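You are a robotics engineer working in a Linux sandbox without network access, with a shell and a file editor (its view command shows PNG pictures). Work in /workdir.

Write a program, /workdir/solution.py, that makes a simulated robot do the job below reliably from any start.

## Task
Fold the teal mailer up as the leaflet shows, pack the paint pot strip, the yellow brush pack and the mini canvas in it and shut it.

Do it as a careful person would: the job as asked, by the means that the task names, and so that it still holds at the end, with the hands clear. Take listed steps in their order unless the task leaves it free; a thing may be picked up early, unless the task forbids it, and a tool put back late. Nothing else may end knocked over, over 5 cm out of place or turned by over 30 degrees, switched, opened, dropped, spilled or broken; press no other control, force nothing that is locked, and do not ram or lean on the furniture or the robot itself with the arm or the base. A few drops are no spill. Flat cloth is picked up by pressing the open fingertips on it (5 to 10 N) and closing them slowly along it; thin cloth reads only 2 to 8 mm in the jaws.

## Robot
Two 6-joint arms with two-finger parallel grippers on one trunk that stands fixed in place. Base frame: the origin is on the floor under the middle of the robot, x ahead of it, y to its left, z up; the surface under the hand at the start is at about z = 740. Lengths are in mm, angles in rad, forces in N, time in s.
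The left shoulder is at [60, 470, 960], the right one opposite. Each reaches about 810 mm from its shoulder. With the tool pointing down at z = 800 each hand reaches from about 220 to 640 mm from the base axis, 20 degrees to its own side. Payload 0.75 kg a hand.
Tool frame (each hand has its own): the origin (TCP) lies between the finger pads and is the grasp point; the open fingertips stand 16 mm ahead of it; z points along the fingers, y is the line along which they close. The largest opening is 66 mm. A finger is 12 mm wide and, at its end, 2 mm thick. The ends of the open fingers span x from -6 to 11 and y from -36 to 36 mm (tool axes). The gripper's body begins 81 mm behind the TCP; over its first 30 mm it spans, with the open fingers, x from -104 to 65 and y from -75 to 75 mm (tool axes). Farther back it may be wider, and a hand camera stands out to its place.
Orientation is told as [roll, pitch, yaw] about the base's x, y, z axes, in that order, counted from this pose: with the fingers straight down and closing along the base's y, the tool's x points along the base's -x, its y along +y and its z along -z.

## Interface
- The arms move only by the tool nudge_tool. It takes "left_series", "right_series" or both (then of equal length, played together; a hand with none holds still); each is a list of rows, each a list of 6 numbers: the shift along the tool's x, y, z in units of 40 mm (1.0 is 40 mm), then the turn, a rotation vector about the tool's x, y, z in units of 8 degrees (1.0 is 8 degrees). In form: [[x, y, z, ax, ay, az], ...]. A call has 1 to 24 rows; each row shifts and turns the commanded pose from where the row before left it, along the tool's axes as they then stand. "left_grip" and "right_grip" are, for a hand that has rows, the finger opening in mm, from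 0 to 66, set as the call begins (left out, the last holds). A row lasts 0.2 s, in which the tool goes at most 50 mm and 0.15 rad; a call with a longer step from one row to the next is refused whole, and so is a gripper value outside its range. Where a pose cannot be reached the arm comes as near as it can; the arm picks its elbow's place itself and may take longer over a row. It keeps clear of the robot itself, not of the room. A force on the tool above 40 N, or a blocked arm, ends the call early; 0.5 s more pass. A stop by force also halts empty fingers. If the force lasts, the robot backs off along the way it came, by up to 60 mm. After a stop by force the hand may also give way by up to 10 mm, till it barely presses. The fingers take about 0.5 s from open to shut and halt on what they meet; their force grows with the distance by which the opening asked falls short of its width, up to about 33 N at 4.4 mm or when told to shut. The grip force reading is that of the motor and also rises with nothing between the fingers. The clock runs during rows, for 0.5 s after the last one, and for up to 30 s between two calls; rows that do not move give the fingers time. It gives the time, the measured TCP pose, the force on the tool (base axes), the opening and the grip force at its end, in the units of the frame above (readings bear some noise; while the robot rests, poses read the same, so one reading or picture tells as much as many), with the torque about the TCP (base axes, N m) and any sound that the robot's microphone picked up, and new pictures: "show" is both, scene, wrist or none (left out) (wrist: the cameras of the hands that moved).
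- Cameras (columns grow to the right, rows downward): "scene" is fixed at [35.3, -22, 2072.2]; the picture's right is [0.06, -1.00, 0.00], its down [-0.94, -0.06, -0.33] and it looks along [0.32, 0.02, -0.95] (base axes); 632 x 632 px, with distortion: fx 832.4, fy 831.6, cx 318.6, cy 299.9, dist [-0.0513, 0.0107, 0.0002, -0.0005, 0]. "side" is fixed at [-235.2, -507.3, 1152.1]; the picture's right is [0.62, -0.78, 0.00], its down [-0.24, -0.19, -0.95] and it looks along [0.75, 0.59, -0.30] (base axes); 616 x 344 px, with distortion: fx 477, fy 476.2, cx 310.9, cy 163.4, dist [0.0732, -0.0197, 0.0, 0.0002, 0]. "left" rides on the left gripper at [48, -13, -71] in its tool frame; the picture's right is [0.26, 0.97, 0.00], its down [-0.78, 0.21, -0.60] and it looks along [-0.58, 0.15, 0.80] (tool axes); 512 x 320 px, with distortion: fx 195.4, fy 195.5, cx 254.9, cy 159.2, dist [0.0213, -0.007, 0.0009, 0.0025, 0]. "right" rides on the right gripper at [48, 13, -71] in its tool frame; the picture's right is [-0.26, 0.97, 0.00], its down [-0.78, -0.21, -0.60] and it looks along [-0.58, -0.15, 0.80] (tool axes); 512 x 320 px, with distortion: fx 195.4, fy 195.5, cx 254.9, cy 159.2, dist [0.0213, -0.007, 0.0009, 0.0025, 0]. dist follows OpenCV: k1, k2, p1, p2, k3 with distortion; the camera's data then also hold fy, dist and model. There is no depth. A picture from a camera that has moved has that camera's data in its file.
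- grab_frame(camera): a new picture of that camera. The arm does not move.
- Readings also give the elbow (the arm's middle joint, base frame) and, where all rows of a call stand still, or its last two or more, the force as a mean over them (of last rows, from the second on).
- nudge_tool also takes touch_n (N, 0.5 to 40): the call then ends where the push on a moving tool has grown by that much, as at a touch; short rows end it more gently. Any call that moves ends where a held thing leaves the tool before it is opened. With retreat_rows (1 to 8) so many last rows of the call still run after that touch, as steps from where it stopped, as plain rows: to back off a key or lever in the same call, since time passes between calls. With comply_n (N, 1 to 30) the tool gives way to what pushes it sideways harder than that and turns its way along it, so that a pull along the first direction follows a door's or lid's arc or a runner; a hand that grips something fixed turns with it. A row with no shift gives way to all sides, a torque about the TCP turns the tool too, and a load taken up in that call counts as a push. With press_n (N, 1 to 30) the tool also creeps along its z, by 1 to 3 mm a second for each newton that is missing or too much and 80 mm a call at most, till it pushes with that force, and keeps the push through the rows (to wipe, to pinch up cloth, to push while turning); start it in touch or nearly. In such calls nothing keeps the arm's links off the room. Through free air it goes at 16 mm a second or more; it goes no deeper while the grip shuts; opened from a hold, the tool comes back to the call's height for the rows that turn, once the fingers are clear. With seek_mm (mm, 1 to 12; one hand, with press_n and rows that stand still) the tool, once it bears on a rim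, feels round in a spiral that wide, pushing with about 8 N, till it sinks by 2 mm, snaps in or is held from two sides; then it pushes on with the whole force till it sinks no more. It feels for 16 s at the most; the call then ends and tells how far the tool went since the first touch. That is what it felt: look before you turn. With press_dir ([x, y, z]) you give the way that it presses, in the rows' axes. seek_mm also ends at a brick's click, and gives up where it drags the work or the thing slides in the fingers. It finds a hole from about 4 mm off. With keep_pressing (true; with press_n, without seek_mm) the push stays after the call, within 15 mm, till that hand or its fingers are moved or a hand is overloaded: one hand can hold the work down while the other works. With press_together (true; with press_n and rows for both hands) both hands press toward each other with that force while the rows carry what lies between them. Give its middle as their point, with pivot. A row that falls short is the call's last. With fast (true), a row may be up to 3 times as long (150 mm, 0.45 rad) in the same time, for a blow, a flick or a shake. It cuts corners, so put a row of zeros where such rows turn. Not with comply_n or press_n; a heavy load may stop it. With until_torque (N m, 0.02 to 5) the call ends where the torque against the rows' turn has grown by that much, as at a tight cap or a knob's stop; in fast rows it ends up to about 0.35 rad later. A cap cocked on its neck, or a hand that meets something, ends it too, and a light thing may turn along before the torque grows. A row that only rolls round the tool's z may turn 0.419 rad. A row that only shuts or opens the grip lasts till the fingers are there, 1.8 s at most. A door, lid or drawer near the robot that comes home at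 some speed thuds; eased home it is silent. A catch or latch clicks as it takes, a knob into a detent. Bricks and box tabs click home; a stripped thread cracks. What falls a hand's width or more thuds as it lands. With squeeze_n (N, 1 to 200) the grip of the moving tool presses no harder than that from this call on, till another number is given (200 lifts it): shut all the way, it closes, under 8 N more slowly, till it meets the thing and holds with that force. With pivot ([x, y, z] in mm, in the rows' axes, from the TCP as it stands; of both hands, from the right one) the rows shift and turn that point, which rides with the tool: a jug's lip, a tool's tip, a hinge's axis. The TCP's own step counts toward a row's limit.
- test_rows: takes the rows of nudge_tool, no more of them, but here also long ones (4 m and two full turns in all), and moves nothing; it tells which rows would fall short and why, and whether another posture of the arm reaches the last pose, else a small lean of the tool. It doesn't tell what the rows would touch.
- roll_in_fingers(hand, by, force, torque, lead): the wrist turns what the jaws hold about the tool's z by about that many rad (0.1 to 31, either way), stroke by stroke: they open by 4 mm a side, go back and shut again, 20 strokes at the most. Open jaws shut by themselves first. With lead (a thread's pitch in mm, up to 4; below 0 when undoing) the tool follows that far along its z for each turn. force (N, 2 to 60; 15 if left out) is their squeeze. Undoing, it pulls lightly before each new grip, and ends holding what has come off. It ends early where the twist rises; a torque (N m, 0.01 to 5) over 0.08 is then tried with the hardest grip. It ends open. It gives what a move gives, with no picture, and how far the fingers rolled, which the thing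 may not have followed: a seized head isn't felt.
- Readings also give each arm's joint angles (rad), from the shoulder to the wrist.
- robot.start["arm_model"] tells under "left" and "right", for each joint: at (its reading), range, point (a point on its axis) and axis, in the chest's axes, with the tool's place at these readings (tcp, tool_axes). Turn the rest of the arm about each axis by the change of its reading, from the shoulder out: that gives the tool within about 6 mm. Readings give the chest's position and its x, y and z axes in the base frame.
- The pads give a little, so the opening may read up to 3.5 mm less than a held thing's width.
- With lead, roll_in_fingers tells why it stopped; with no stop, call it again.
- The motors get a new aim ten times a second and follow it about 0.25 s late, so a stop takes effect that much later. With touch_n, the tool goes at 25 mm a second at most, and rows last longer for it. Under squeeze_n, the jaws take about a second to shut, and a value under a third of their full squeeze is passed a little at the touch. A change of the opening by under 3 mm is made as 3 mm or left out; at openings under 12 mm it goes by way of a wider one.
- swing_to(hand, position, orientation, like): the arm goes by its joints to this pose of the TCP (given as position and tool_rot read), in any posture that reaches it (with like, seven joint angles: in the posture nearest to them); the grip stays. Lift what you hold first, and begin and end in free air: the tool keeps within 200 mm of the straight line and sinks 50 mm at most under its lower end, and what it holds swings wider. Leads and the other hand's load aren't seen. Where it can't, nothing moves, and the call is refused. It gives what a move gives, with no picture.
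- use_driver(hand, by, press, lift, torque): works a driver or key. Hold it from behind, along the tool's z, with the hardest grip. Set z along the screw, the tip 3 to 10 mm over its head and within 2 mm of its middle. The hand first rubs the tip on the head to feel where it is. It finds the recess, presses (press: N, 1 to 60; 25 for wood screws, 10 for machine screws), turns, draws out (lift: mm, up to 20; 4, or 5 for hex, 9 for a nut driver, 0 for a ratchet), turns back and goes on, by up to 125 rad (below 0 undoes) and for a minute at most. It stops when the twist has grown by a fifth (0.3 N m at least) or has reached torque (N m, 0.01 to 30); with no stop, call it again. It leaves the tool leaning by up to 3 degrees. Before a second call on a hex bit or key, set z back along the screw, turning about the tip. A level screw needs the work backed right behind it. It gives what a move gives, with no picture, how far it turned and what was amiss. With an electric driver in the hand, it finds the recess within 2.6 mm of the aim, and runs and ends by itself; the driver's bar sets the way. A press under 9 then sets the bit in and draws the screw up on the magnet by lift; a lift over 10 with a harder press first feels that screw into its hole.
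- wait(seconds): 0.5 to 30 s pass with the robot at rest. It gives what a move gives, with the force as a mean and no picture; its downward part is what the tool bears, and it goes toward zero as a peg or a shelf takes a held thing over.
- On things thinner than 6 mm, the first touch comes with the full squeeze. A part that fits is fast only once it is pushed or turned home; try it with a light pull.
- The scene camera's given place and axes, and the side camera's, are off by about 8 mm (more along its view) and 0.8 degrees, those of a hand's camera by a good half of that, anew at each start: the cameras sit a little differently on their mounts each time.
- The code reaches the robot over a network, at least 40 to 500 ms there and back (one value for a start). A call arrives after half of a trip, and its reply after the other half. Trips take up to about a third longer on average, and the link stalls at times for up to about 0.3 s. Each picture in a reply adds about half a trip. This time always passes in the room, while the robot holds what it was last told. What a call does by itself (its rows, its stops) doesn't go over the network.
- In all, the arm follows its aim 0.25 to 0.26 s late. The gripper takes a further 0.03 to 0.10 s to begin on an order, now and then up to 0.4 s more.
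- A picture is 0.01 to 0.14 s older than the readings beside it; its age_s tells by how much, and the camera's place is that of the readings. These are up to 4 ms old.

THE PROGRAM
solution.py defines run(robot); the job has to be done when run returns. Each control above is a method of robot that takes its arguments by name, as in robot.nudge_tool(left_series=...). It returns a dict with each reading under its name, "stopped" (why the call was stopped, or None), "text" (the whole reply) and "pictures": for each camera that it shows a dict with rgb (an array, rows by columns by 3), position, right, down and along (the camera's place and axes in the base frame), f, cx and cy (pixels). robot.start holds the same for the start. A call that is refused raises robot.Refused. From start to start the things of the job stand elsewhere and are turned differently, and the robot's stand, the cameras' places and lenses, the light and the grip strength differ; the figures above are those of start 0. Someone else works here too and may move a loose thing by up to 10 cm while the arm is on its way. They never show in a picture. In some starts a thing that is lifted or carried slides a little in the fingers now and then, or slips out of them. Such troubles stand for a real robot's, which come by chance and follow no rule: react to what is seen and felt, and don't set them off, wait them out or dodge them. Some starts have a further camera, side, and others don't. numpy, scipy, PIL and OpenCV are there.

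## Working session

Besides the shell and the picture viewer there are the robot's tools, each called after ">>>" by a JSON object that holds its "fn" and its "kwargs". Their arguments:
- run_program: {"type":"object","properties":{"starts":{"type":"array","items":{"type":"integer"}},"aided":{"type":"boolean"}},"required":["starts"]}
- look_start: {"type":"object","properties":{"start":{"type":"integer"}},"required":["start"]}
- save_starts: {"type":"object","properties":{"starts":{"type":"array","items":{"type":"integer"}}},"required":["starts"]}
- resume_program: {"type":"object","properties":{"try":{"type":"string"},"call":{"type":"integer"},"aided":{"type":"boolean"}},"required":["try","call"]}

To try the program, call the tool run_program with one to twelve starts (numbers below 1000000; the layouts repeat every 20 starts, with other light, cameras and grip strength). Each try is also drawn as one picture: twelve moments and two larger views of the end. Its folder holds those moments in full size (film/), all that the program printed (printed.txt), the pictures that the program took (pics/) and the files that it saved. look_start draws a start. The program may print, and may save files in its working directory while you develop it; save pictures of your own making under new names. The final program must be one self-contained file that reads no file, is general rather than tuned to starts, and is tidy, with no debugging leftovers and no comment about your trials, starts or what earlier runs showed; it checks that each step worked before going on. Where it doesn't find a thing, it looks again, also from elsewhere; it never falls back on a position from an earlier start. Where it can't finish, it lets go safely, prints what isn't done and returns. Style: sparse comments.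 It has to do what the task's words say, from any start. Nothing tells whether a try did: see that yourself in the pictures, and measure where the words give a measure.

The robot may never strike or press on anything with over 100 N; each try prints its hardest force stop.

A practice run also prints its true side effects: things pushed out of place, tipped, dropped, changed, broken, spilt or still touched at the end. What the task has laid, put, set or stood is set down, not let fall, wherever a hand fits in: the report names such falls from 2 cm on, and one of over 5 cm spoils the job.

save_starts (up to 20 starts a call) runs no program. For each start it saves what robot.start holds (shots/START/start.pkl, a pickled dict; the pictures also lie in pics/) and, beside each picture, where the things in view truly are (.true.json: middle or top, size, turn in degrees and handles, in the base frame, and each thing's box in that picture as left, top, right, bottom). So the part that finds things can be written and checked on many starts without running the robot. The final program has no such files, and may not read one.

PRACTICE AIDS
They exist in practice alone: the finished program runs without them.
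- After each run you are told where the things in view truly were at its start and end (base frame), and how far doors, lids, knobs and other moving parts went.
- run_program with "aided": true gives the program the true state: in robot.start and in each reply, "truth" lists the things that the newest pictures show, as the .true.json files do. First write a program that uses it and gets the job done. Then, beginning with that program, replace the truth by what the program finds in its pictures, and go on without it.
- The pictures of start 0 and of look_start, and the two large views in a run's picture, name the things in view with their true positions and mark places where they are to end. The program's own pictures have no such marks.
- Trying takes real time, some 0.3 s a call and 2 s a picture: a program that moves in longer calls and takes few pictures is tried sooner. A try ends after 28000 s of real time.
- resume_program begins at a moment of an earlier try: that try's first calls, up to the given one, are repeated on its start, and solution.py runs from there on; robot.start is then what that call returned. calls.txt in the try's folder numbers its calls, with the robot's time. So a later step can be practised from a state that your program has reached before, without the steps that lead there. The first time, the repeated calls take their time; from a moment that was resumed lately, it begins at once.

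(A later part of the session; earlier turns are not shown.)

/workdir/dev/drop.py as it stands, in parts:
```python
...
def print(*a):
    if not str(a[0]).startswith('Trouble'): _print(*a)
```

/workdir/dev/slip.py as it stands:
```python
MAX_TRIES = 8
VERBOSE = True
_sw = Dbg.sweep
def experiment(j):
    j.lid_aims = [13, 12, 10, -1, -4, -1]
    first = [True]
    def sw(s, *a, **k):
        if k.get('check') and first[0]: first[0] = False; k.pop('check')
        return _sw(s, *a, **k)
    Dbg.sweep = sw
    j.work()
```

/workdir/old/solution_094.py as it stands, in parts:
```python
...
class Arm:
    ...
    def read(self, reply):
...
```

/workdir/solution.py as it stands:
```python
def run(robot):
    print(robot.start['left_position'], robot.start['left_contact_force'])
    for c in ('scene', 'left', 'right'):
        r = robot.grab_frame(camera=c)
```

>>> {"fn": "resume_program", "kwargs": {"try": "094_start224", "call": 575, "aided": true}}

```text
start 224: the program ran to its end; ended at 1116 s after 3 calls; force stops 0; side effects: kit box lid is still touched; picture: runs/100_start224/film.png
truly, at the start (base frame, mm): teal mailer middle [328.0, 43.0, 741.0], turned -63.0 degrees; paint pot strip middle [355.0, 326.0, 749.0], turned -169.0 degrees; teal mailer inside top [332.0, 45.0, 743.0], turned -63.0 degrees; yellow brush pack middle [410.0, -327.0, 748.0], turned 97.0 degrees; mini canvas middle [550.0, -226.0, 748.0], turned 8.0 degrees; teal mailer left back ear middle [351.0, 197.0, 741.0], turned to 0.0 degrees (shut 90.0, open 0.0); teal mailer left outer wall middle [268.0, 162.0, 741.0], turned to 0.0 degrees (shut 90.0, open 0.0); teal mailer left wall top middle [253.0, 191.0, 741.0], turned to 0.0 degrees (shut 90.0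, open 0.0); teal mailer back wall middle [409.0, 84.0, 741.0], turned to -0.0 degrees (shut 90.0, open 0.0); teal mailer left inner wall middle [238.0, 220.0, 741.0], turned to 0.0 degrees (shut 90.0, open 0.0); teal mailer right front ear middle [306.0, -111.0, 741.0], turned to -0.0 degrees (shut 90.0, open 0.0); teal mailer left front ear middle [191.0, 116.0, 741.0], turned to -0.0 degrees (shut 90.0, open 0.0); teal mailer left lid wing middle [439.0, 227.0, 741.0], turned to 0.0 degrees (shut 90.0, open 0.0); teal mailer right wall top middle [403.0, -105.0, 741.0], turned to 0.0 degrees (shut 90.0, open 0.0); teal mailer right outer wall middle [388.0, -75.0, 741.0], turned to 0.0 degrees (shut 90.0, open 0.0); teal mailer right inner wall middle [418.0, -134.0, 741.0], turned to 0.0 degrees (shut 90.0, open 0.0)
truly, at the end (base frame, mm): teal mailer middle [387.0, 3.0, 741.0], turned -87.0 degrees; paint pot strip middle [413.0, 5.0, 752.0], turned -87.0 degrees; teal mailer inside top [391.0, 3.0, 743.0], turned -87.0 degrees; yellow brush pack middle [377.0, 3.0, 751.0], turned 93.0 degrees; mini canvas middle [390.0, 3.0, 769.0], turned -87.0 degrees; teal mailer lid middle [441.0, 6.0, 860.0], turned to 4.7 degrees (shut 90.0, open 0.0); teal mailer tuck flap middle [410.0, 4.0, 928.0], turned to 64.6 degrees (shut 90.0, open 0.0); teal mailer left lid wing middle [415.0, 96.0, 859.0], turned to 91.4 degrees (shut 90.0, open 0.0); teal mailer right lid wing middle [424.0, -87.0, 859.0], turned to 90.0 degrees (shut 90.0, open 0.0); teal mailer back wall middle [448.0, 6.0, 771.0], turned to 91.3 degrees (shut 90.0, open 0.0); teal mailer left wall top middle [382.0, 103.0, 801.0], turned to 80.4 degrees (shut 90.0, open 0.0); teal mailer right wall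 top middle [392.0, -97.0, 801.0], turned to 80.1 degrees (shut 90.0, open 0.0); teal mailer left back ear middle [415.0, 105.0, 769.0], turned to 89.6 degrees (shut 90.0, open 0.0); teal mailer left inner wall middle [382.0, 99.0, 773.0], turned to 98.8 degrees (shut 90.0, open 0.0); teal mailer right back ear middle [426.0, -95.0, 769.0], turned to 89.6 degrees (shut 90.0, open 0.0); teal mailer left outer wall middle [382.0, 107.0, 771.0], turned to 89.6 degrees (shut 90.0, open 0.0)
truly, parts that move: teal mailer left back ear turns from 90 (shut) to 0 (open) degrees: 0 at the start, -78.1 to 150.2 on the way, 89.6 at the end; teal mailer left outer wall turns from 90 (shut) to 0 (open) degrees: 0 at the start, 0 to 90.4 on the way, 89.6 at the end; teal mailer left wall top turns from 90 (shut) to 0 (open) degrees: 0 at the start, -0.2 to 99.7 on the way, 80.4 at the end; teal mailer back wall turns from 90 (shut) to 0 (open) degrees: -0 at the start, -0.1 to 162.1 on the way, 91.3 at the end; teal mailer left inner wall turns from 90 (shut) to 0 (open) degrees: 0 at the start, 0 to 115 on the way, 98.8 at the end; teal mailer right front ear turns from 90 (shut) to 0 (open) degrees: -0 at the start, -72.3 to 154 on the way, 89.5 at the end; teal mailer left front ear turns from 90 (shut) to 0 (open) degrees: -0 at the start, -72.3 to 151.9 on the way, 89.5 at the end; teal mailer left lid wing turns from 90 (shut) to 0 (open) degrees: 0 at the start, -28.4 to 158.1 on the way, 91.4 at the end
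[450.7, 10.7, 908.0] [6.6, -4.5, 1.2]
```

```bash
cd /workdir; python3 - <<'E'
import cv2,numpy as np,glob
fs=sorted(glob.glob('runs/100_start224/pics/*.png')); print(fs[-4:])
s=cv2.imread([f for f in fs if 'scene' in f][-1]); l=cv2.imread([f for f in fs if 'left' in f][-1]); r=cv2.imread([f for f in fs if 'right' in f][-1])
g=lambda im: np.uint8(255*(im/255.)**0.6)
cv2.imwrite('tmp/v.png',g(np.hstack([cv2.resize(s[180:440,220:480],(480,480)),cv2.resize(l[:,96:416],(480,480)),cv2.resize(r[60:300,136:376],(480,480))])))
E
```

```text
['runs/100_start224/pics/635_scene.png', 'runs/100_start224/pics/636_left.png', 'runs/100_start224/pics/637_right.png']
```

View /workdir/tmp/v.png

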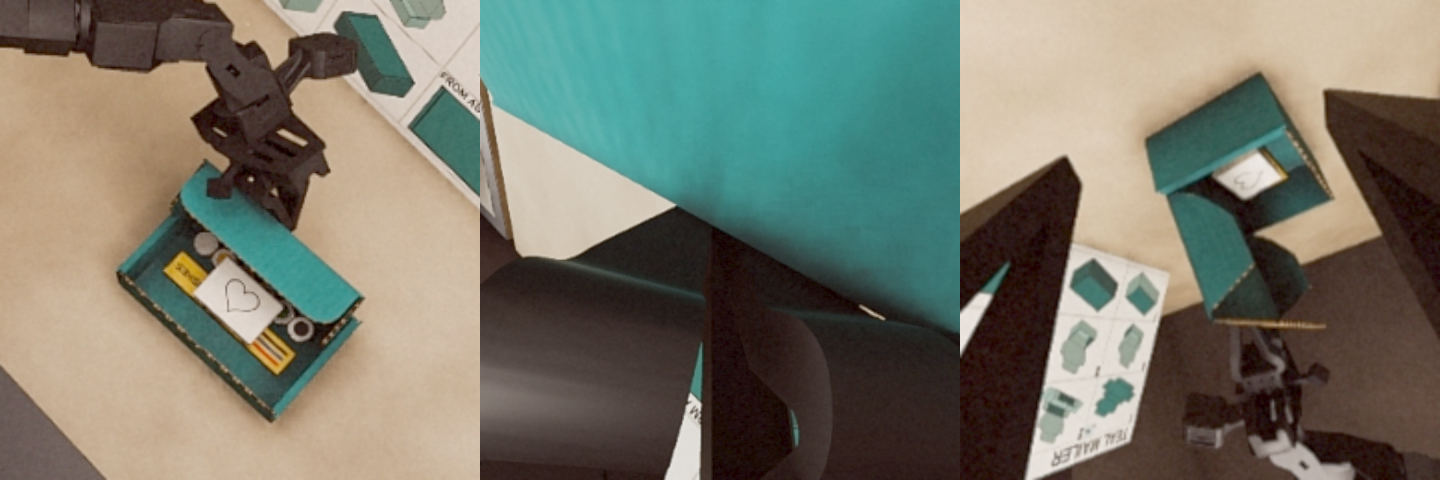

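```bash
cd /workdir; sed -i 's/\[13, 12, 10, -1, -4, -1\]/[26, 26, -4, -1, -1]/' dev/slip.py; dev/mk slip 095_start224:561
```

```text
(no output)
```

>>> {"fn": "resume_program", "kwargs": {"try": "095_start224", "call": 561, "aided": true}}

```text
start 224: the program ran to its end; ended at 1242 s after 88 calls; force stops 0; side effects: none; picture: runs/101_start224/film.png
truly, at the start (base frame, mm): teal mailer middle [328.0, 43.0, 741.0], turned -63.0 degrees; paint pot strip middle [355.0, 326.0, 749.0], turned -169.0 degrees; teal mailer inside top [332.0, 45.0, 743.0], turned -63.0 degrees; yellow brush pack middle [410.0, -327.0, 748.0], turned 97.0 degrees; mini canvas middle [550.0, -226.0, 748.0], turned 8.0 degrees; teal mailer left back ear middle [351.0, 197.0, 741.0], turned to 0.0 degrees (shut 90.0, open 0.0); teal mailer left outer wall middle [268.0, 162.0, 741.0], turned to 0.0 degrees (shut 90.0, open 0.0); teal mailer left wall top middle [253.0, 191.0, 741.0], turned to 0.0 degrees (shut 90.0, open 0.0); teal mailer back wall middle [409.0, 84.0, 741.0], turned to -0.0 degrees (shut 90.0, open 0.0); teal mailer left inner wall middle [238.0, 220.0, 741.0], turned to 0.0 degrees (shut 90.0, open 0.0); teal mailer right front ear middle [306.0, -111.0, 741.0], turned to -0.0 degrees (shut 90.0, open 0.0); teal mailer left front ear middle [191.0, 116.0, 741.0], turned to -0.0 degrees (shut 90.0, open 0.0); teal mailer left lid wing middle [439.0, 227.0, 741.0], turned to 0.0 degrees (shut 90.0, open 0.0); teal mailer right wall top middle [403.0, -105.0, 741.0], turned to 0.0 degrees (shut 90.0, open 0.0); teal mailer right outer wall middle [388.0, -75.0, 741.0], turned to 0.0 degrees (shut 90.0, open 0.0); teal mailer right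 inner wall middle [418.0, -134.0, 741.0], turned to 0.0 degrees (shut 90.0, open 0.0)
truly, at the end (base frame, mm): teal mailer middle [419.0, 15.0, 741.0], turned -92.0 degrees; mini canvas middle [425.0, 11.0, 769.0], turned -92.0 degrees; teal mailer left wall top middle [424.0, 115.0, 801.0], turned to 80.3 degrees (shut 90.0, open 0.0); teal mailer right wall top middle [415.0, -85.0, 801.0], turned to 80.5 degrees (shut 90.0, open 0.0); teal mailer left outer wall middle [424.0, 118.0, 771.0], turned to 89.6 degrees (shut 90.0, open 0.0); teal mailer left inner wall middle [423.0, 111.0, 773.0], turned to 98.9 degrees (shut 90.0, open 0.0); teal mailer right outer wall middle [415.0, -89.0, 771.0], turned to 89.6 degrees (shut 90.0, open 0.0); teal mailer right inner wall middle [415.0, -82.0, 773.0], turned to 98.7 degrees (shut 90.0, open 0.0); teal mailer right lid wing middle [415.0, -76.0, 776.0], turned to 92.2 degrees (shut 90.0, open 0.0); teal mailer lid middle [420.0, 15.0, 798.0], turned to 91.1 degrees (shut 90.0, open 0.0); teal mailer front wall middle [357.0, 17.0, 771.0], turned to 89.3 degrees (shut 90.0, open 0.0); teal mailer tuck flap middle [360.0, 17.0, 770.0], turned to 88.4 degrees (shut 90.0, open 0.0); teal mailer back wall middle [480.0, 12.0, 771.0], turned to 91.1 degrees (shut 90.0, open 0.0)
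truly, parts that move: teal mailer left back ear turns from 90 (shut) to 0 (open) degrees: 0 at the start, 0 to 0 on the way, 0 at the end; teal mailer left outer wall turns from 90 (shut) to 0 (open) degrees: 0 at the start, 0 to 89.6 on the way, 89.6 at the end; teal mailer left wall top turns from 90 (shut) to 0 (open) degrees: 0 at the start, 0 to 80.3 on the way, 80.3 at the end; teal mailer back wall turns from 90 (shut) to 0 (open) degrees: -0 at the start, -0 to 91.3 on the way, 91.1 at the end; teal mailer left inner wall turns from 90 (shut) to 0 (open) degrees: 0 at the start, 0 to 98.9 on the way, 98.9 at the end; teal mailer right front ear turns from 90 (shut) to 0 (open) degrees: -0 at the start, -0 to -0 on the way, -0 at the end; teal mailer left front ear turns from 90 (shut) to 0 (open) degrees: -0 at the start, -0 to -0 on the way, -0 at the end; teal mailer left lid wing turns from 90 (shut) to 0 (open) degrees: 0 at the start, 0 to 91.5 on the way, 91.2 at the end
578 lowering lid [296  -9  13] err[1 1 0] 
598 lowering lid [413  11   0] err[1 1 0] 
Trouble with lowering the lid: the fingertip has slipped off its edge
612 lowering lid [413  11   0] err[1 1 0] 
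628 lowering lid [412  12   0] err[2 1 0] lid=51/53 llw=91/79
649 shutting lid [419  16  -2] err[1 1 0] lid=91/89 tf=88/86
649 FINISHED
```

```bash
cd /workdir; cat src/[a-h]_*.py > solution.py; awk 'length>120' solution.py; python3 -m pyflakes solution.py 2>&1 | head; python3 -c "import ast;ast.parse(open('solution.py').read())"; wc -l solution.py; cp solution.py old/solution_102.py; cp -r src old/src_102; diff old/solution_094.py solution.py | wc -l
```

```text
python3.13: No module named pyflakes
1965 solution.py
51
```

>>> {"fn": "run_program", "kwargs": {"starts": [220,230,231,232,233,234,235,236,237,238,239]}}

```text
start 220: the program ran to its end; ended at 1279 s after 625 calls; force stops 0; side effects: none; picture: runs/102_start220/film.png
truly, at the start (base frame, mm): teal mailer middle [363.0, 41.0, 741.0], turned -96.0 degrees; paint pot strip middle [504.0, 285.0, 749.0], turned -47.0 degrees; teal mailer inside top [367.0, 40.0, 743.0], turned -96.0 degrees; yellow brush pack middle [616.0, -268.0, 748.0], turned -93.0 degrees; mini canvas middle [518.0, -208.0, 748.0], turned -7.0 degrees; teal mailer right wall top middle [345.0, -124.0, 741.0], turned to 0.0 degrees (shut 90.0, open 0.0); teal mailer right inner wall middle [341.0, -156.0, 741.0], turned to 0.0 degrees (shut 90.0, open 0.0); teal mailer right outer wall middle [348.0, -92.0, 741.0], turned to 0.0 degrees (shut 90.0, open 0.0); teal mailer right front ear middle [260.0, -76.0, 741.0], turned to -0.0 degrees (shut 90.0, open 0.0); teal mailer right back ear middle [438.0, -96.0, 741.0], turned to 0.0 degrees (shut 90.0, open 0.0); teal mailer left front ear middle [288.0, 177.0, 741.0], turned to -0.0 degrees (shut 90.0, open 0.0); teal mailer left outer wall middle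 [378.0, 173.0, 741.0], turned to 0.0 degrees (shut 90.0, open 0.0); teal mailer front wall middle [273.0, 51.0, 741.0], turned to 0.0 degrees (shut 90.0, open 0.0); teal mailer left wall top middle [382.0, 205.0, 741.0], turned to 0.0 degrees (shut 90.0, open 0.0); teal mailer left inner wall middle [386.0, 237.0, 741.0], turned to 0.0 degrees (shut 90.0, open 0.0); teal mailer back wall middle [454.0, 30.0, 741.0], turned to -0.0 degrees (shut 90.0, open 0.0)
truly, at the end (base frame, mm): teal mailer middle [410.0, 4.0, 741.0], turned -95.0 degrees; paint pot strip middle [438.0, 2.0, 752.0], turned -94.0 degrees; teal mailer inside top [414.0, 4.0, 743.0], turned -95.0 degrees; yellow brush pack middle [397.0, 6.0, 751.0], turned -95.0 degrees; mini canvas middle [411.0, 7.0, 769.0], turned -95.0 degrees; teal mailer left wall top middle [418.0, 104.0, 801.0], turned to 80.3 degrees (shut 90.0, open 0.0); teal mailer right wall top middle [401.0, -95.0, 801.0], turned to 80.3 degrees (shut 90.0, open 0.0); teal mailer left front ear middle [384.0, 107.0, 770.0], turned to 89.5 degrees (shut 90.0, open 0.0); teal mailer left outer wall middle [419.0, 107.0, 771.0], turned to 89.6 degrees (shut 90.0, open 0.0); teal mailer right front ear middle [367.0, -92.0, 770.0], turned to 89.5 degrees (shut 90.0, open 0.0); teal mailer right outer wall middle [401.0, -99.0, 771.0], turned to 89.6 degrees (shut 90.0, open 0.0); teal mailer left inner wall middle [418.0, 100.0, 773.0], turned to 98.9 degrees (shut 90.0, open 0.0); teal mailer right inner wall middle [402.0, -92.0, 773.0], turned to 98.9 degrees (shut 90.0, open 0.0); teal mailer left lid wing middle [418.0, 94.0, 776.0], turned to 94.9 degrees (shut 90.0, open 0.0); teal mailer right lid wing middle [402.0, -85.0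, 776.0], turned to 95.8 degrees (shut 90.0, open 0.0); teal mailer right back ear middle [435.0, -98.0, 769.0], turned to 89.6 degrees (shut 90.0, open 0.0)
truly, parts that move: teal mailer right wall top turns from 90 (shut) to 0 (open) degrees: 0 at the start, -0.1 to 99.7 on the way, 80.3 at the end; teal mailer right inner wall turns from 90 (shut) to 0 (open) degrees: 0 at the start, 0 to 112.3 on the way, 98.9 at the end; teal mailer right outer wall turns from 90 (shut) to 0 (open) degrees: 0 at the start, -0.1 to 90.4 on the way, 89.6 at the end; teal mailer right front ear turns from 90 (shut) to 0 (open) degrees: -0 at the start, -77.2 to 152.1 on the way, 89.5 at the end; teal mailer right back ear turns from 90 (shut) to 0 (open) degrees: 0 at the start, -78.7 to 153.1 on the way, 89.6 at the end; teal mailer left front ear turns from 90 (shut) to 0 (open) degrees: -0 at the start, -77.2 to 146.6 on the way, 89.5 at the end; teal mailer left outer wall turns from 90 (shut) to 0 (open) degrees: 0 at the start, 0 to 90.4 on the way, 89.6 at the end; teal mailer front wall turns from 90 (shut) to 0 (open) degrees: 0 at the start, 0 to 162.2 on the way, 89.3 at the end

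start 230: the program ran to its end; ended at 1207 s after 631 calls; force stops 0; side effects: none; picture: runs/102_start230/film.png
truly, at the start (base frame, mm): teal mailer middle [286.0, 10.0, 741.0], turned -92.0 degrees; paint pot strip middle [467.0, 305.0, 749.0], turned 61.0 degrees; teal mailer inside top [290.0, 10.0, 743.0], turned -92.0 degrees; yellow brush pack middle [518.0, -186.0, 748.0], turned -9.0 degrees; mini canvas middle [357.0, -305.0, 748.0], turned -34.0 degrees; teal mailer left back ear middle [380.0, 134.0, 741.0], turned to 0.0 degrees (shut 90.0, open 0.0); teal mailer right back ear middle [371.0, -120.0, 741.0], turned to 0.0 degrees (shut 90.0, open 0.0); teal mailer left outer wall middle [291.0, 143.0, 741.0], turned to 0.0 degrees (shut 90.0, open 0.0); teal mailer right lid wing middle [463.0, -110.0, 741.0], turned to 0.0 degrees (shut 90.0, open 0.0); teal mailer left wall top middle [292.0, 176.0, 741.0], turned to 0.0 degrees (shut 90.0, open 0.0); teal mailer back wall middle [377.0, 7.0, 741.0], turned to -0.0 degrees (shut 90.0, open 0.0); teal mailer right inner wall middle [279.0, -188.0, 741.0], turned to 0.0 degrees (shut 90.0, open 0.0); teal mailer left inner wall middle [293.0, 208.0, 741.0], turned to 0.0 degrees (shut 90.0, open 0.0); teal mailer right wall top middle [280.0, -156.0, 741.0], turned to 0.0 degrees (shut 90.0, open 0.0); teal mailer left lid wing middle [472.0, 117.0, 741.0], turned to 0.0 degrees (shut 90.0, open 0.0); teal mailer right outer wall middle [281.0, -123.0, 741.0], turned to 0.0 degrees (shut 90.0, open 0.0)
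truly, at the end (base frame, mm): teal mailer middle [421.0, 12.0, 741.0], turned -90.0 degrees; paint pot strip middle [447.0, 13.0, 752.0], turned 91.0 degrees; teal mailer inside top [425.0, 12.0, 743.0], turned -90.0 degrees; yellow brush pack middle [409.0, 11.0, 751.0], turned -90.0 degrees; mini canvas middle [422.0, 11.0, 769.0], turned -90.0 degrees; teal mailer left wall top middle [420.0, 112.0, 801.0], turned to 80.2 degrees (shut 90.0, open 0.0); teal mailer left front ear middle [386.0, 112.0, 770.0], turned to 89.5 degrees (shut 90.0, open 0.0); teal mailer right wall top middle [421.0, -88.0, 801.0], turned to 80.3 degrees (shut 90.0, open 0.0); teal mailer left outer wall middle [420.0, 116.0, 771.0], turned to 89.6 degrees (shut 90.0, open 0.0); teal mailer right front ear middle [387.0, -88.0, 770.0], turned to 89.5 degrees (shut 90.0, open 0.0); teal mailer left inner wall middle [420.0, 109.0, 773.0], turned to 99.0 degrees (shut 90.0, open 0.0); teal mailer left lid wing middle [420.0, 103.0, 776.0], turned to 93.5 degrees (shut 90.0, open 0.0); teal mailer right outer wall middle [421.0, -91.0, 771.0], turned to 89.6 degrees (shut 90.0, open 0.0); teal mailer right inner wall middle [421.0, -84.0, 773.0], turned to 98.9 degrees (shut 90.0, open 0.0); teal mailer left back ear middle [454.0, 112.0, 769.0], turned to 89.6 degrees (shut 90.0, open 0.0); teal mailer right lid wing middle [421.0, -79.0, 776.0], turned to 91.8 degrees (shut 90.0, open 0.0)
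truly, parts that move: teal mailer left back ear turns from 90 (shut) to 0 (open) degrees: 0 at the start, -76.6 to 151.9 on the way, 89.6 at the end; teal mailer right back ear turns from 90 (shut) to 0 (open) degrees: 0 at the start, -76.6 to 154.6 on the way, 89.6 at the end; teal mailer left outer wall turns from 90 (shut) to 0 (open) degrees: 0 at the start, 0 to 90.4 on the way, 89.6 at the end; teal mailer right lid wing turns from 90 (shut) to 0 (open) degrees: 0 at the start, 0 to 158.9 on the way, 91.8 at the end; teal mailer left wall top turns from 90 (shut) to 0 (open) degrees: 0 at the start, -0.2 to 99.4 on the way, 80.2 at the end; teal mailer back wall turns from 90 (shut) to 0 (open) degrees: -0 at the start, -0.1 to 161.7 on the way, 91.1 at the end; teal mailer right inner wall turns from 90 (shut) to 0 (open) degrees: 0 at the start, 0 to 112.6 on the way, 98.9 at the end; teal mailer left inner wall turns from 90 (shut) to 0 (open) degrees: 0 at the start, 0 to 113.9 on the way, 99 at the end
Trouble with packing the paint pot strip: the paint pot strip is not where it was

start 231: the program ran to its end; ended at 1197 s after 606 calls; force stops 0; side effects: none; picture: runs/102_start231/film.png
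truly, at the start (base frame, mm): teal mailer middle [356.0, -95.0, 741.0], turned -117.0 degrees; paint pot strip middle [575.0, 341.0, 749.0], turned 90.0 degrees; teal mailer inside top [360.0, -97.0, 743.0], turned -117.0 degrees; yellow brush pack middle [560.0, -404.0, 748.0], turned 131.0 degrees; mini canvas middle [398.0, -308.0, 748.0], turned -141.0 degrees; teal mailer left front ear middle [334.0, 59.0, 741.0], turned to -0.0 degrees (shut 90.0, open 0.0); teal mailer left outer wall middle [416.0, 24.0, 741.0], turned to 0.0 degrees (shut 90.0, open 0.0); teal mailer left wall top middle [431.0, 53.0, 741.0], turned to 0.0 degrees (shut 90.0, open 0.0); teal mailer left inner wall middle [446.0, 82.0, 741.0], turned to 0.0 degrees (shut 90.0, open 0.0); teal mailer front wall middle [275.0, -54.0, 741.0], turned to 0.0 degrees (shut 90.0, open 0.0); teal mailer right back ear middle [378.0, -249.0, 741.0], turned to 0.0 degrees (shut 90.0, open 0.0); teal mailer left back ear middle [494.0, -22.0, 741.0], turned to 0.0 degrees (shut 90.0, open 0.0); teal mailer right lid wing middle [467.0, -279.0, 741.0], turned to 0.0 degrees (shut 90.0, open 0.0); teal mailer right inner wall middle [266.0, -272.0, 741.0], turned to 0.0 degrees (shut 90.0, open 0.0); teal mailer right wall top middle [281.0, -243.0, 741.0], turned to 0.0 degrees (shut 90.0, open 0.0); teal mailer right outer wall middle [296.0, -214.0, 741.0], turned to 0.0 degrees (shut 90.0, open 0.0)
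truly, at the end (base frame, mm): teal mailer middle [423.0, 17.0, 741.0], turned -91.0 degrees; paint pot strip middle [449.0, 16.0, 752.0], turned 89.0 degrees; teal mailer inside top [427.0, 17.0, 743.0], turned -91.0 degrees; yellow brush pack middle [412.0, 20.0, 751.0], turned 88.0 degrees; mini canvas middle [426.0, 18.0, 769.0], turned -91.0 degrees; teal mailer left wall top middle [425.0, 118.0, 801.0], turned to 80.7 degrees (shut 90.0, open 0.0); teal mailer right wall top middle [421.0, -83.0, 801.0], turned to 80.7 degrees (shut 90.0, open 0.0); teal mailer left front ear middle [391.0, 118.0, 770.0], turned to 89.5 degrees (shut 90.0, open 0.0); teal mailer left outer wall middle [425.0, 121.0, 771.0], turned to 89.6 degrees (shut 90.0, open 0.0); teal mailer right front ear middle [386.0, -82.0, 770.0], turned to 89.5 degrees (shut 90.0, open 0.0); teal mailer left inner wall middle [425.0, 114.0, 773.0], turned to 98.5 degrees (shut 90.0, open 0.0); teal mailer left lid wing middle [425.0, 108.0, 776.0], turned to 92.9 degrees (shut 90.0, open 0.0); teal mailer right outer wall middle [421.0, -86.0, 771.0], turned to 89.6 degrees (shut 90.0, open 0.0); teal mailer right inner wall middle [421.0, -79.0, 773.0], turned to 98.5 degrees (shut 90.0, open 0.0); teal mailer right lid wing middle [421.0, -75.0, 776.0], turned to 89.4 degrees (shut 90.0, open 0.0); teal mailer left back ear middle [459.0, 117.0, 769.0], turned to 89.6 degrees (shut 90.0, open 0.0)
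truly, parts that move: teal mailer left front ear turns from 90 (shut) to 0 (open) degrees: -0 at the start, -68.9 to 153.4 on the way, 89.5 at the end; teal mailer left outer wall turns from 90 (shut) to 0 (open) degrees: 0 at the start, 0 to 90.4 on the way, 89.6 at the end; teal mailer left wall top turns from 90 (shut) to 0 (open) degrees: 0 at the start, -0.1 to 99.3 on the way, 80.7 at the end; teal mailer left inner wall turns from 90 (shut) to 0 (open) degrees: 0 at the start, 0 to 111.1 on the way, 98.5 at the end; teal mailer front wall turns from 90 (shut) to 0 (open) degrees: 0 at the start, 0 to 159.2 on the way, 89.3 at the end; teal mailer right back ear turns from 90 (shut) to 0 (open) degrees: 0 at the start, -72.9 to 147.5 on the way, 89.6 at the end; teal mailer left back ear turns from 90 (shut) to 0 (open) degrees: 0 at the start, -72.9 to 148.3 on the way, 89.6 at the end; teal mailer right lid wing turns from 90 (shut) to 0 (open) degrees: 0 at the start, 0 to 154.6 on the way, 89.4 at the end

start 232: the program ran to its end; ended at 1235 s after 555 calls; force stops 0; side effects: none; picture: runs/102_start232/film.png
truly, at the start (base frame, mm): teal mailer middle [283.0, -102.0, 741.0], turned -100.0 degrees; paint pot strip middle [393.0, 249.0, 749.0], turned 18.0 degrees; teal mailer inside top [287.0, -103.0, 743.0], turned -100.0 degrees; yellow brush pack middle [641.0, -304.0, 748.0], turned 74.0 degrees; mini canvas middle [417.0, -490.0, 748.0], turned -69.0 degrees; teal mailer left outer wall middle [306.0, 29.0, 741.0], turned to 0.0 degrees (shut 90.0, open 0.0); teal mailer left wall top middle [312.0, 61.0, 741.0], turned to 0.0 degrees (shut 90.0, open 0.0); teal mailer left front ear middle [217.0, 39.0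, 741.0], turned to -0.0 degrees (shut 90.0, open 0.0); teal mailer left inner wall middle [317.0, 93.0, 741.0], turned to 0.0 degrees (shut 90.0, open 0.0); teal mailer left back ear middle [393.0, 8.0, 741.0], turned to 0.0 degrees (shut 90.0, open 0.0); teal mailer front wall middle [194.0, -87.0, 741.0], turned to 0.0 degrees (shut 90.0, open 0.0); teal mailer back wall middle [373.0, -118.0, 741.0], turned to -0.0 degrees (shut 90.0, open 0.0); teal mailer right lid wing middle [442.0, -246.0, 741.0], turned to 0.0 degrees (shut 90.0, open 0.0); teal mailer right back ear middle [349.0, -243.0, 741.0], turned to 0.0 degrees (shut 90.0, open 0.0); teal mailer left lid wing middle [482.0, -22.0, 741.0], turned to 0.0 degrees (shut 90.0, open 0.0); teal mailer lid middle [461.0, -134.0, 741.0], turned to -0.0 degrees (shut 90.0, open 0.0)
truly, at the end (base frame, mm): teal mailer middle [426.0, 12.0, 741.0], turned -90.0 degrees; paint pot strip middle [452.0, 10.0, 752.0], turned 88.0 degrees; teal mailer inside top [430.0, 12.0, 743.0], turned -90.0 degrees; yellow brush pack middle [414.0, 15.0, 751.0], turned 89.0 degrees; mini canvas middle [428.0, 11.0, 769.0], turned -91.0 degrees; teal mailer left wall top middle [426.0, 112.0, 801.0], turned to 81.1 degrees (shut 90.0, open 0.0); teal mailer right wall top middle [426.0, -88.0, 801.0], turned to 81.1 degrees (shut 90.0, open 0.0); teal mailer left front ear middle [392.0, 112.0, 770.0], turned to 89.5 degrees (shut 90.0, open 0.0); teal mailer left outer wall middle [426.0, 116.0, 771.0], turned to 89.6 degrees (shut 90.0, open 0.0); teal mailer right outer wall middle [426.0, -91.0, 771.0], turned to 89.6 degrees (shut 90.0, open 0.0); teal mailer left inner wall middle [426.0, 109.0, 773.0], turned to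 98.1 degrees (shut 90.0, open 0.0); teal mailer right inner wall middle [426.0, -84.0, 773.0], turned to 98.1 degrees (shut 90.0, open 0.0); teal mailer left lid wing middle [426.0, 103.0, 776.0], turned to 94.2 degrees (shut 90.0, open 0.0); teal mailer right lid wing middle [426.0, -79.0, 776.0], turned to 92.2 degrees (shut 90.0, open 0.0); teal mailer left back ear middle [460.0, 112.0, 769.0], turned to 89.6 degrees (shut 90.0, open 0.0); teal mailer right back ear middle [459.0, -88.0, 769.0], turned to 89.6 degrees (shut 90.0, open 0.0)
truly, parts that move: teal mailer left outer wall turns from 90 (shut) to 0 (open) degrees: 0 at the start, 0 to 90.5 on the way, 89.6 at the end; teal mailer left wall top turns from 90 (shut) to 0 (open) degrees: 0 at the start, -0.1 to 99.5 on the way, 81.1 at the end; teal mailer left front ear turns from 90 (shut) to 0 (open) degrees: -0 at the start, -77.1 to 156.8 on the way, 89.5 at the end; teal mailer left inner wall turns from 90 (shut) to 0 (open) degrees: 0 at the start, 0 to 109.8 on the way, 98.1 at the end; teal mailer left back ear turns from 90 (shut) to 0 (open) degrees: 0 at the start, -75.9 to 151.5 on the way, 89.6 at the end; teal mailer front wall turns from 90 (shut) to 0 (open) degrees: 0 at the start, 0 to 162.1 on the way, 89.1 at the end; teal mailer back wall turns from 90 (shut) to 0 (open) degrees: -0 at the start, -0.1 to 161.5 on the way, 91.3 at the end; teal mailer right lid wing turns from 90 (shut) to 0 (open) degrees: 0 at the start, 0 to 158.7 on the way, 92.2 at the end

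start 233: the program ran to its end; ended at 1240 s after 644 calls; force stops 0; side effects: none; picture: runs/102_start233/film.png
truly, at the start (base frame, mm): teal mailer middle [307.0, -22.0, 741.0], turned -82.0 degrees; paint pot strip middle [467.0, 380.0, 749.0], turned 76.0 degrees; teal mailer inside top [311.0, -22.0, 743.0], turned -82.0 degrees; yellow brush pack middle [541.0, -344.0, 748.0], turned 149.0 degrees; mini canvas middle [347.0, -329.0, 748.0], turned -162.0 degrees; teal mailer right wall top middle [330.0, -186.0, 741.0], turned to 0.0 degrees (shut 90.0, open 0.0); teal mailer right inner wall middle [335.0, -218.0, 741.0], turned to 0.0 degrees (shut 90.0, open 0.0); teal mailer right outer wall middle [326.0, -154.0, 741.0], turned to 0.0 degrees (shut 90.0, open 0.0); teal mailer right back ear middle [414.0, -135.0, 741.0], turned to 0.0 degrees (shut 90.0, open 0.0); teal mailer right front ear middle [236.0, -161.0, 741.0], turned to -0.0 degrees (shut 90.0, open 0.0); teal mailer right lid wing middle [503.0, -109.0, 741.0], turned to 0.0 degrees (shut 90.0, open 0.0); teal mailer back wall middle [397.0, -9.0, 741.0], turned to -0.0 degrees (shut 90.0, open 0.0); teal mailer left outer wall middle [288.0, 110.0, 741.0], turned to 0.0 degrees (shut 90.0, open 0.0); teal mailer left back ear middle [378.0, 117.0, 741.0], turned to 0.0 degrees (shut 90.0, open 0.0); teal mailer left wall top middle [284.0, 142.0, 741.0], turned to 0.0 degrees (shut 90.0, open 0.0); teal mailer left inner wall middle [279.0, 174.0, 741.0], turned to 0.0 degrees (shut 90.0, open 0.0)
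truly, at the end (base frame, mm): teal mailer middle [423.0, 16.0, 741.0], turned -98.0 degrees; paint pot strip middle [451.0, 12.0, 755.0], turned 84.0 degrees; teal mailer inside top [427.0, 16.0, 743.0], turned -98.0 degrees; yellow brush pack middle [410.0, 20.0, 751.0], turned 83.0 degrees; mini canvas middle [426.0, 19.0, 772.0], turned -96.0 degrees; teal mailer right wall top middle [410.0, -83.0, 801.0], turned to 80.7 degrees (shut 90.0, open 0.0); teal mailer left wall top middle [436.0, 116.0, 801.0], turned to 80.2 degrees (shut 90.0, open 0.0); teal mailer left front ear middle [402.0, 120.0, 770.0], turned to 89.5 degrees (shut 90.0, open 0.0); teal mailer right outer wall middle [409.0, -86.0, 771.0], turned to 89.6 degrees (shut 90.0, open 0.0); teal mailer right front ear middle [376.0, -78.0, 770.0], turned to 89.5 degrees (shut 90.0, open 0.0); teal mailer left outer wall middle [437.0, 119.0, 771.0], turned to 89.6 degrees (shut 90.0, open 0.0); teal mailer right inner wall middle [410.0, -79.0, 773.0], turned to 98.5 degrees (shut 90.0, open 0.0); teal mailer right lid wing middle [411.0, -74.0, 776.0], turned to 90.7 degrees (shut 90.0, open 0.0); teal mailer left inner wall middle [436.0, 112.0, 773.0], turned to 99.0 degrees (shut 90.0, open 0.0); teal mailer left lid wing middle [435.0, 108.0, 776.0], turned to 89.0 degrees (shut 90.0, open 0.0); teal mailer right back ear middle [443.0, -87.0, 769.0], turned to 89.6 degrees (shut 90.0, open 0.0)
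truly, parts that move: teal mailer right wall top turns from 90 (shut) to 0 (open) degrees: 0 at the start, -0.2 to 99.7 on the way, 80.7 at the end; teal mailer right inner wall turns from 90 (shut) to 0 (open) degrees: 0 at the start, 0 to 113.4 on the way, 98.5 at the end; teal mailer right outer wall turns from 90 (shut) to 0 (open) degrees: 0 at the start, 0 to 90.4 on the way, 89.6 at the end; teal mailer right back ear turns from 90 (shut) to 0 (open) degrees: 0 at the start, -78.7 to 153.6 on the way, 89.6 at the end; teal mailer right front ear turns from 90 (shut) to 0 (open) degrees: -0 at the start, -73.6 to 152.7 on the way, 89.5 at the end; teal mailer right lid wing turns from 90 (shut) to 0 (open) degrees: 0 at the start, 0 to 156.8 on the way, 90.7 at the end; teal mailer back wall turns from 90 (shut) to 0 (open) degrees: -0 at the start, -0.1 to 162.3 on the way, 91.1 at the end; teal mailer left outer wall turns from 90 (shut) to 0 (open) degrees: 0 at the start, 0 to 90.4 on the way, 89.6 at the end
Trouble with packing the paint pot strip: stopped in row 4 (left hand): the held thing left the tool; the commanded pose is now the measured one

start 234: the program ran to its end; ended at 1222 s after 599 calls; force stops 0; side effects: none; picture: runs/102_start234/film.png
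truly, at the start (base frame, mm): teal mailer middle [339.0, 36.0, 741.0], turned -63.0 degrees; paint pot strip middle [659.0, 412.0, 749.0], turned -35.0 degrees; teal mailer inside top [342.0, 37.0, 743.0], turned -63.0 degrees; yellow brush pack middle [571.0, -391.0, 748.0], turned 98.0 degrees; mini canvas middle [368.0, -245.0, 748.0], turned -81.0 degrees; teal mailer right inner wall middle [429.0, -141.0, 741.0], turned to 0.0 degrees (shut 90.0, open 0.0); teal mailer right front ear middle [317.0, -118.0, 741.0], turned to -0.0 degrees (shut 90.0, open 0.0); teal mailer right wall top middle [414.0, -112.0, 741.0], turned to 0.0 degrees (shut 90.0, open 0.0); teal mailer right outer wall middle [399.0, -83.0, 741.0], turned to 0.0 degrees (shut 90.0, open 0.0); teal mailer left outer wall middle [278.0, 154.0, 741.0], turned to 0.0 degrees (shut 90.0, open 0.0); teal mailer back wall middle [420.0, 77.0, 741.0], turned to -0.0 degrees (shut 90.0, open 0.0); teal mailer right back ear middle [476.0, -37.0, 741.0], turned to 0.0 degrees (shut 90.0, open 0.0); teal mailer left back ear middle [361.0, 190.0, 741.0], turned to 0.0 degrees (shut 90.0, open 0.0); teal mailer left wall top middle [264.0, 183.0, 741.0], turned to 0.0 degrees (shut 90.0, open 0.0); teal mailer front wall middle [258.0, -6.0, 741.0], turned to 0.0 degrees (shut 90.0, open 0.0); teal mailer left front ear middle [201.0, 108.0, 741.0], turned to -0.0 degrees (shut 90.0, open 0.0)
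truly, at the end (base frame, mm): teal mailer middle [409.0, 11.0, 741.0], turned -92.0 degrees; paint pot strip middle [437.0, 13.0, 752.0], turned 88.0 degrees; teal mailer inside top [413.0, 11.0, 743.0], turned -92.0 degrees; yellow brush pack middle [396.0, 15.0, 751.0], turned 88.0 degrees; mini canvas middle [414.0, 13.0, 769.0], turned -93.0 degrees; teal mailer right wall top middle [405.0, -89.0, 801.0], turned to 80.1 degrees (shut 90.0, open 0.0); teal mailer left wall top middle [412.0, 111.0, 801.0], turned to 80.5 degrees (shut 90.0, open 0.0); teal mailer left front ear middle [378.0, 113.0, 770.0], turned to 89.5 degrees (shut 90.0, open 0.0); teal mailer right front ear middle [371.0, -87.0, 770.0], turned to 89.5 degrees (shut 90.0, open 0.0); teal mailer right outer wall middle [405.0, -92.0, 771.0], turned to 89.6 degrees (shut 90.0, open 0.0); teal mailer left outer wall middle [412.0, 115.0, 771.0], turned to 89.6 degrees (shut 90.0, open 0.0); teal mailer right inner wall middle [405.0, -85.0, 773.0], turned to 99.1 degrees (shut 90.0, open 0.0); teal mailer left inner wall middle [412.0, 108.0, 773.0], turned to 98.7 degrees (shut 90.0, open 0.0); teal mailer right lid wing middle [405.0, -81.0, 776.0], turned to 89.0 degrees (shut 90.0, open 0.0); teal mailer left lid wing middle [412.0, 103.0, 776.0], turned to 90.8 degrees (shut 90.0, open 0.0); teal mailer right back ear middle [439.0, -90.0, 769.0], turned to 89.6 degrees (shut 90.0, open 0.0)
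truly, parts that move: teal mailer right inner wall turns from 90 (shut) to 0 (open) degrees: 0 at the start, 0 to 114.4 on the way, 99.1 at the end; teal mailer right front ear turns from 90 (shut) to 0 (open) degrees: -0 at the start, -71.3 to 154.5 on the way, 89.5 at the end; teal mailer right wall top turns from 90 (shut) to 0 (open) degrees: 0 at the start, -0.2 to 99.6 on the way, 80.1 at the end; teal mailer right outer wall turns from 90 (shut) to 0 (open) degrees: 0 at the start, 0 to 90.4 on the way, 89.6 at the end; teal mailer left outer wall turns from 90 (shut) to 0 (open) degrees: 0 at the start, 0 to 90.4 on the way, 89.6 at the end; teal mailer back wall turns from 90 (shut) to 0 (open) degrees: -0 at the start, -0.1 to 162.1 on the way, 91.3 at the end; teal mailer right back ear turns from 90 (shut) to 0 (open) degrees: 0 at the start, -78 to 151.3 on the way, 89.6 at the end; teal mailer left back ear turns from 90 (shut) to 0 (open) degrees: 0 at the start, -78 to 150.2 on the way, 89.6 at the end

start 235: the program ran to its end; ended at 1504 s after 644 calls; force stops 0; side effects: none; picture: runs/102_start235/film.png
truly, at the start (base frame, mm): teal mailer middle [252.0, -54.0, 741.0], turned -84.0 degrees; paint pot strip middle [453.0, 234.0, 749.0], turned 29.0 degrees; teal mailer inside top [256.0, -53.0, 743.0], turned -84.0 degrees; yellow brush pack middle [379.0, -378.0, 748.0], turned 47.0 degrees; mini canvas middle [426.0, -247.0, 748.0], turned -86.0 degrees; teal mailer right back ear middle [355.0, -171.0, 741.0], turned to 0.0 degrees (shut 90.0, open 0.0); teal mailer right inner wall middle [273.0, -251.0, 741.0], turned to 0.0 degrees (shut 90.0, open 0.0); teal mailer right wall top middle [270.0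, -218.0, 741.0], turned to 0.0 degrees (shut 90.0, open 0.0); teal mailer right outer wall middle [266.0, -186.0, 741.0], turned to 0.0 degrees (shut 90.0, open 0.0); teal mailer right lid wing middle [445.0, -148.0, 741.0], turned to 0.0 degrees (shut 90.0, open 0.0); teal mailer right front ear middle [176.0, -190.0, 741.0], turned to -0.0 degrees (shut 90.0, open 0.0); teal mailer back wall middle [343.0, -44.0, 741.0], turned to -0.0 degrees (shut 90.0, open 0.0); teal mailer left back ear middle [328.0, 83.0, 741.0], turned to 0.0 degrees (shut 90.0, open 0.0); teal mailer left outer wall middle [238.0, 79.0, 741.0], turned to 0.0 degrees (shut 90.0, open 0.0); teal mailer left wall top middle [235.0, 111.0, 741.0], turned to 0.0 degrees (shut 90.0, open 0.0); teal mailer lid middle [432.0, -34.0, 741.0], turned to -0.0 degrees (shut 90.0, open 0.0)
truly, at the end (base frame, mm): teal mailer middle [424.0, 18.0, 741.0], turned -93.0 degrees; paint pot strip middle [450.0, 16.0, 752.0], turned 87.0 degrees; teal mailer inside top [428.0, 18.0, 743.0], turned -93.0 degrees; yellow brush pack middle [410.0, 22.0, 751.0], turned 86.0 degrees; mini canvas middle [427.0, 18.0, 769.0], turned -94.0 degrees; teal mailer left wall top middle [430.0, 118.0, 801.0], turned to 80.5 degrees (shut 90.0, open 0.0); teal mailer right wall top middle [419.0, -82.0, 801.0], turned to 81.1 degrees (shut 90.0, open 0.0); teal mailer left outer wall middle [430.0, 122.0, 771.0], turned to 89.6 degrees (shut 90.0, open 0.0); teal mailer right front ear middle [384.0, -80.0, 770.0], turned to 89.5 degrees (shut 90.0, open 0.0); teal mailer right outer wall middle [418.0, -85.0, 771.0], turned to 89.6 degrees (shut 90.0, open 0.0); teal mailer left inner wall middle [430.0, 115.0, 773.0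], turned to 98.7 degrees (shut 90.0, open 0.0); teal mailer left lid wing middle [430.0, 110.0, 776.0], turned to 89.5 degrees (shut 90.0, open 0.0); teal mailer right inner wall middle [419.0, -78.0, 773.0], turned to 98.2 degrees (shut 90.0, open 0.0); teal mailer right lid wing middle [419.0, -73.0, 776.0], turned to 91.8 degrees (shut 90.0, open 0.0); teal mailer right back ear middle [452.0, -83.0, 769.0], turned to 89.6 degrees (shut 90.0, open 0.0); teal mailer left back ear middle [464.0, 116.0, 769.0], turned to 89.6 degrees (shut 90.0, open 0.0)
truly, parts that move: teal mailer right back ear turns from 90 (shut) to 0 (open) degrees: 0 at the start, -76.8 to 155.1 on the way, 89.6 at the end; teal mailer right inner wall turns from 90 (shut) to 0 (open) degrees: 0 at the start, 0 to 110.6 on the way, 98.2 at the end; teal mailer right wall top turns from 90 (shut) to 0 (open) degrees: 0 at the start, -0.2 to 99.6 on the way, 81.1 at the end; teal mailer right outer wall turns from 90 (shut) to 0 (open) degrees: 0 at the start, -0.1 to 90.4 on the way, 89.6 at the end; teal mailer right lid wing turns from 90 (shut) to 0 (open) degrees: 0 at the start, 0 to 157 on the way, 91.8 at the end; teal mailer right front ear turns from 90 (shut) to 0 (open) degrees: -0 at the start, -68.8 to 150.6 on the way, 89.5 at the end; teal mailer back wall turns from 90 (shut) to 0 (open) degrees: -0 at the start, -0.1 to 161.7 on the way, 91.3 at the end; teal mailer left back ear turns from 90 (shut) to 0 (open) degrees: 0 at the start, -76.8 to 149 on the way, 89.6 at the end

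start 236: the program ran to its end; ended at 1245 s after 637 calls; force stops 0; side effects: none; picture: runs/102_start236/film.png
truly, at the start (base frame, mm): teal mailer middle [350.0, -20.0, 741.0], turned -93.0 degrees; paint pot strip middle [442.0, 382.0, 749.0], turned 10.0 degrees; teal mailer inside top [354.0, -20.0, 743.0], turned -93.0 degrees; yellow brush pack middle [593.0, -249.0, 748.0], turned 50.0 degrees; mini canvas middle [454.0, -358.0, 748.0], turned 92.0 degrees; teal mailer left outer wall middle [358.0, 113.0, 741.0], turned to 0.0 degrees (shut 90.0, open 0.0); teal mailer left wall top middle [360.0, 146.0, 741.0], turned to 0.0 degrees (shut 90.0, open 0.0); teal mailer left inner wall middle [362.0, 178.0, 741.0], turned to 0.0 degrees (shut 90.0, open 0.0); teal mailer left front ear middle [268.0, 112.0, 741.0], turned to -0.0 degrees (shut 90.0, open 0.0); teal mailer left back ear middle [447.0, 102.0, 741.0], turned to 0.0 degrees (shut 90.0, open 0.0); teal mailer front wall middle [260.0, -15.0, 741.0], turned to 0.0 degrees (shut 90.0, open 0.0); teal mailer right wall top middle [341.0, -185.0, 741.0], turned to 0.0 degrees (shut 90.0, open 0.0); teal mailer right outer wall middle [343.0, -153.0, 741.0], turned to 0.0 degrees (shut 90.0, open 0.0); teal mailer right front ear middle [254.0, -142.0, 741.0], turned to -0.0 degrees (shut 90.0, open 0.0); teal mailer right inner wall middle [339.0, -218.0, 741.0], turned to 0.0 degrees (shut 90.0, open 0.0); teal mailer back wall middle [441.0, -25.0, 741.0], turned to -0.0 degrees (shut 90.0, open 0.0)
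truly, at the end (base frame, mm): teal mailer middle [421.0, 9.0, 741.0], turned -92.0 degrees; paint pot strip middle [448.0, 8.0, 752.0], turned 87.0 degrees; teal mailer inside top [425.0, 9.0, 743.0], turned -92.0 degrees; yellow brush pack middle [408.0, 9.0, 751.0], turned 89.0 degrees; mini canvas middle [424.0, 10.0, 769.0], turned 89.0 degrees; teal mailer left wall top middle [424.0, 109.0, 801.0], turned to 80.5 degrees (shut 90.0, open 0.0); teal mailer right wall top middle [418.0, -91.0, 801.0], turned to 80.4 degrees (shut 90.0, open 0.0); teal mailer left front ear middle [389.0, 110.0, 770.0], turned to 89.5 degrees (shut 90.0, open 0.0); teal mailer right front ear middle [383.0, -90.0, 770.0], turned to 89.5 degrees (shut 90.0, open 0.0); teal mailer left outer wall middle [424.0, 112.0, 771.0], turned to 89.6 degrees (shut 90.0, open 0.0); teal mailer right outer wall middle [418.0, -95.0, 771.0], turned to 89.6 degrees (shut 90.0, open 0.0); teal mailer left inner wall middle [424.0, 105.0, 773.0], turned to 98.8 degrees (shut 90.0, open 0.0); teal mailer left lid wing middle [423.0, 100.0, 776.0], turned to 93.0 degrees (shut 90.0, open 0.0); teal mailer right inner wall middle [418.0, -88.0, 773.0], turned to 98.8 degrees (shut 90.0, open 0.0); teal mailer right lid wing middle [418.0, -83.0, 776.0], turned to 90.7 degrees (shut 90.0, open 0.0); teal mailer left back ear middle [457.0, 108.0, 769.0], turned to 89.6 degrees (shut 90.0, open 0.0)
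truly, parts that move: teal mailer left outer wall turns from 90 (shut) to 0 (open) degrees: 0 at the start, 0 to 90.4 on the way, 89.6 at the end; teal mailer left wall top turns from 90 (shut) to 0 (open) degrees: 0 at the start, -0.2 to 99.3 on the way, 80.5 at the end; teal mailer left inner wall turns from 90 (shut) to 0 (open) degrees: 0 at the start, 0 to 109.7 on the way, 98.8 at the end; teal mailer left front ear turns from 90 (shut) to 0 (open) degrees: -0 at the start, -76.8 to 154.6 on the way, 89.5 at the end; teal mailer left back ear turns from 90 (shut) to 0 (open) degrees: 0 at the start, -77.6 to 156.8 on the way, 89.6 at the end; teal mailer front wall turns from 90 (shut) to 0 (open) degrees: 0 at the start, 0 to 162.1 on the way, 89.2 at the end; teal mailer right wall top turns from 90 (shut) to 0 (open) degrees: 0 at the start, -0.2 to 99.6 on the way, 80.4 at the end; teal mailer right outer wall turns from 90 (shut) to 0 (open) degrees: 0 at the start, 0 to 90.4 on the way, 89.6 at the end

start 237: the program ran to its end; ended at 1564 s after 770 calls; force stops 0; side effects: none; picture: runs/102_start237/film.png
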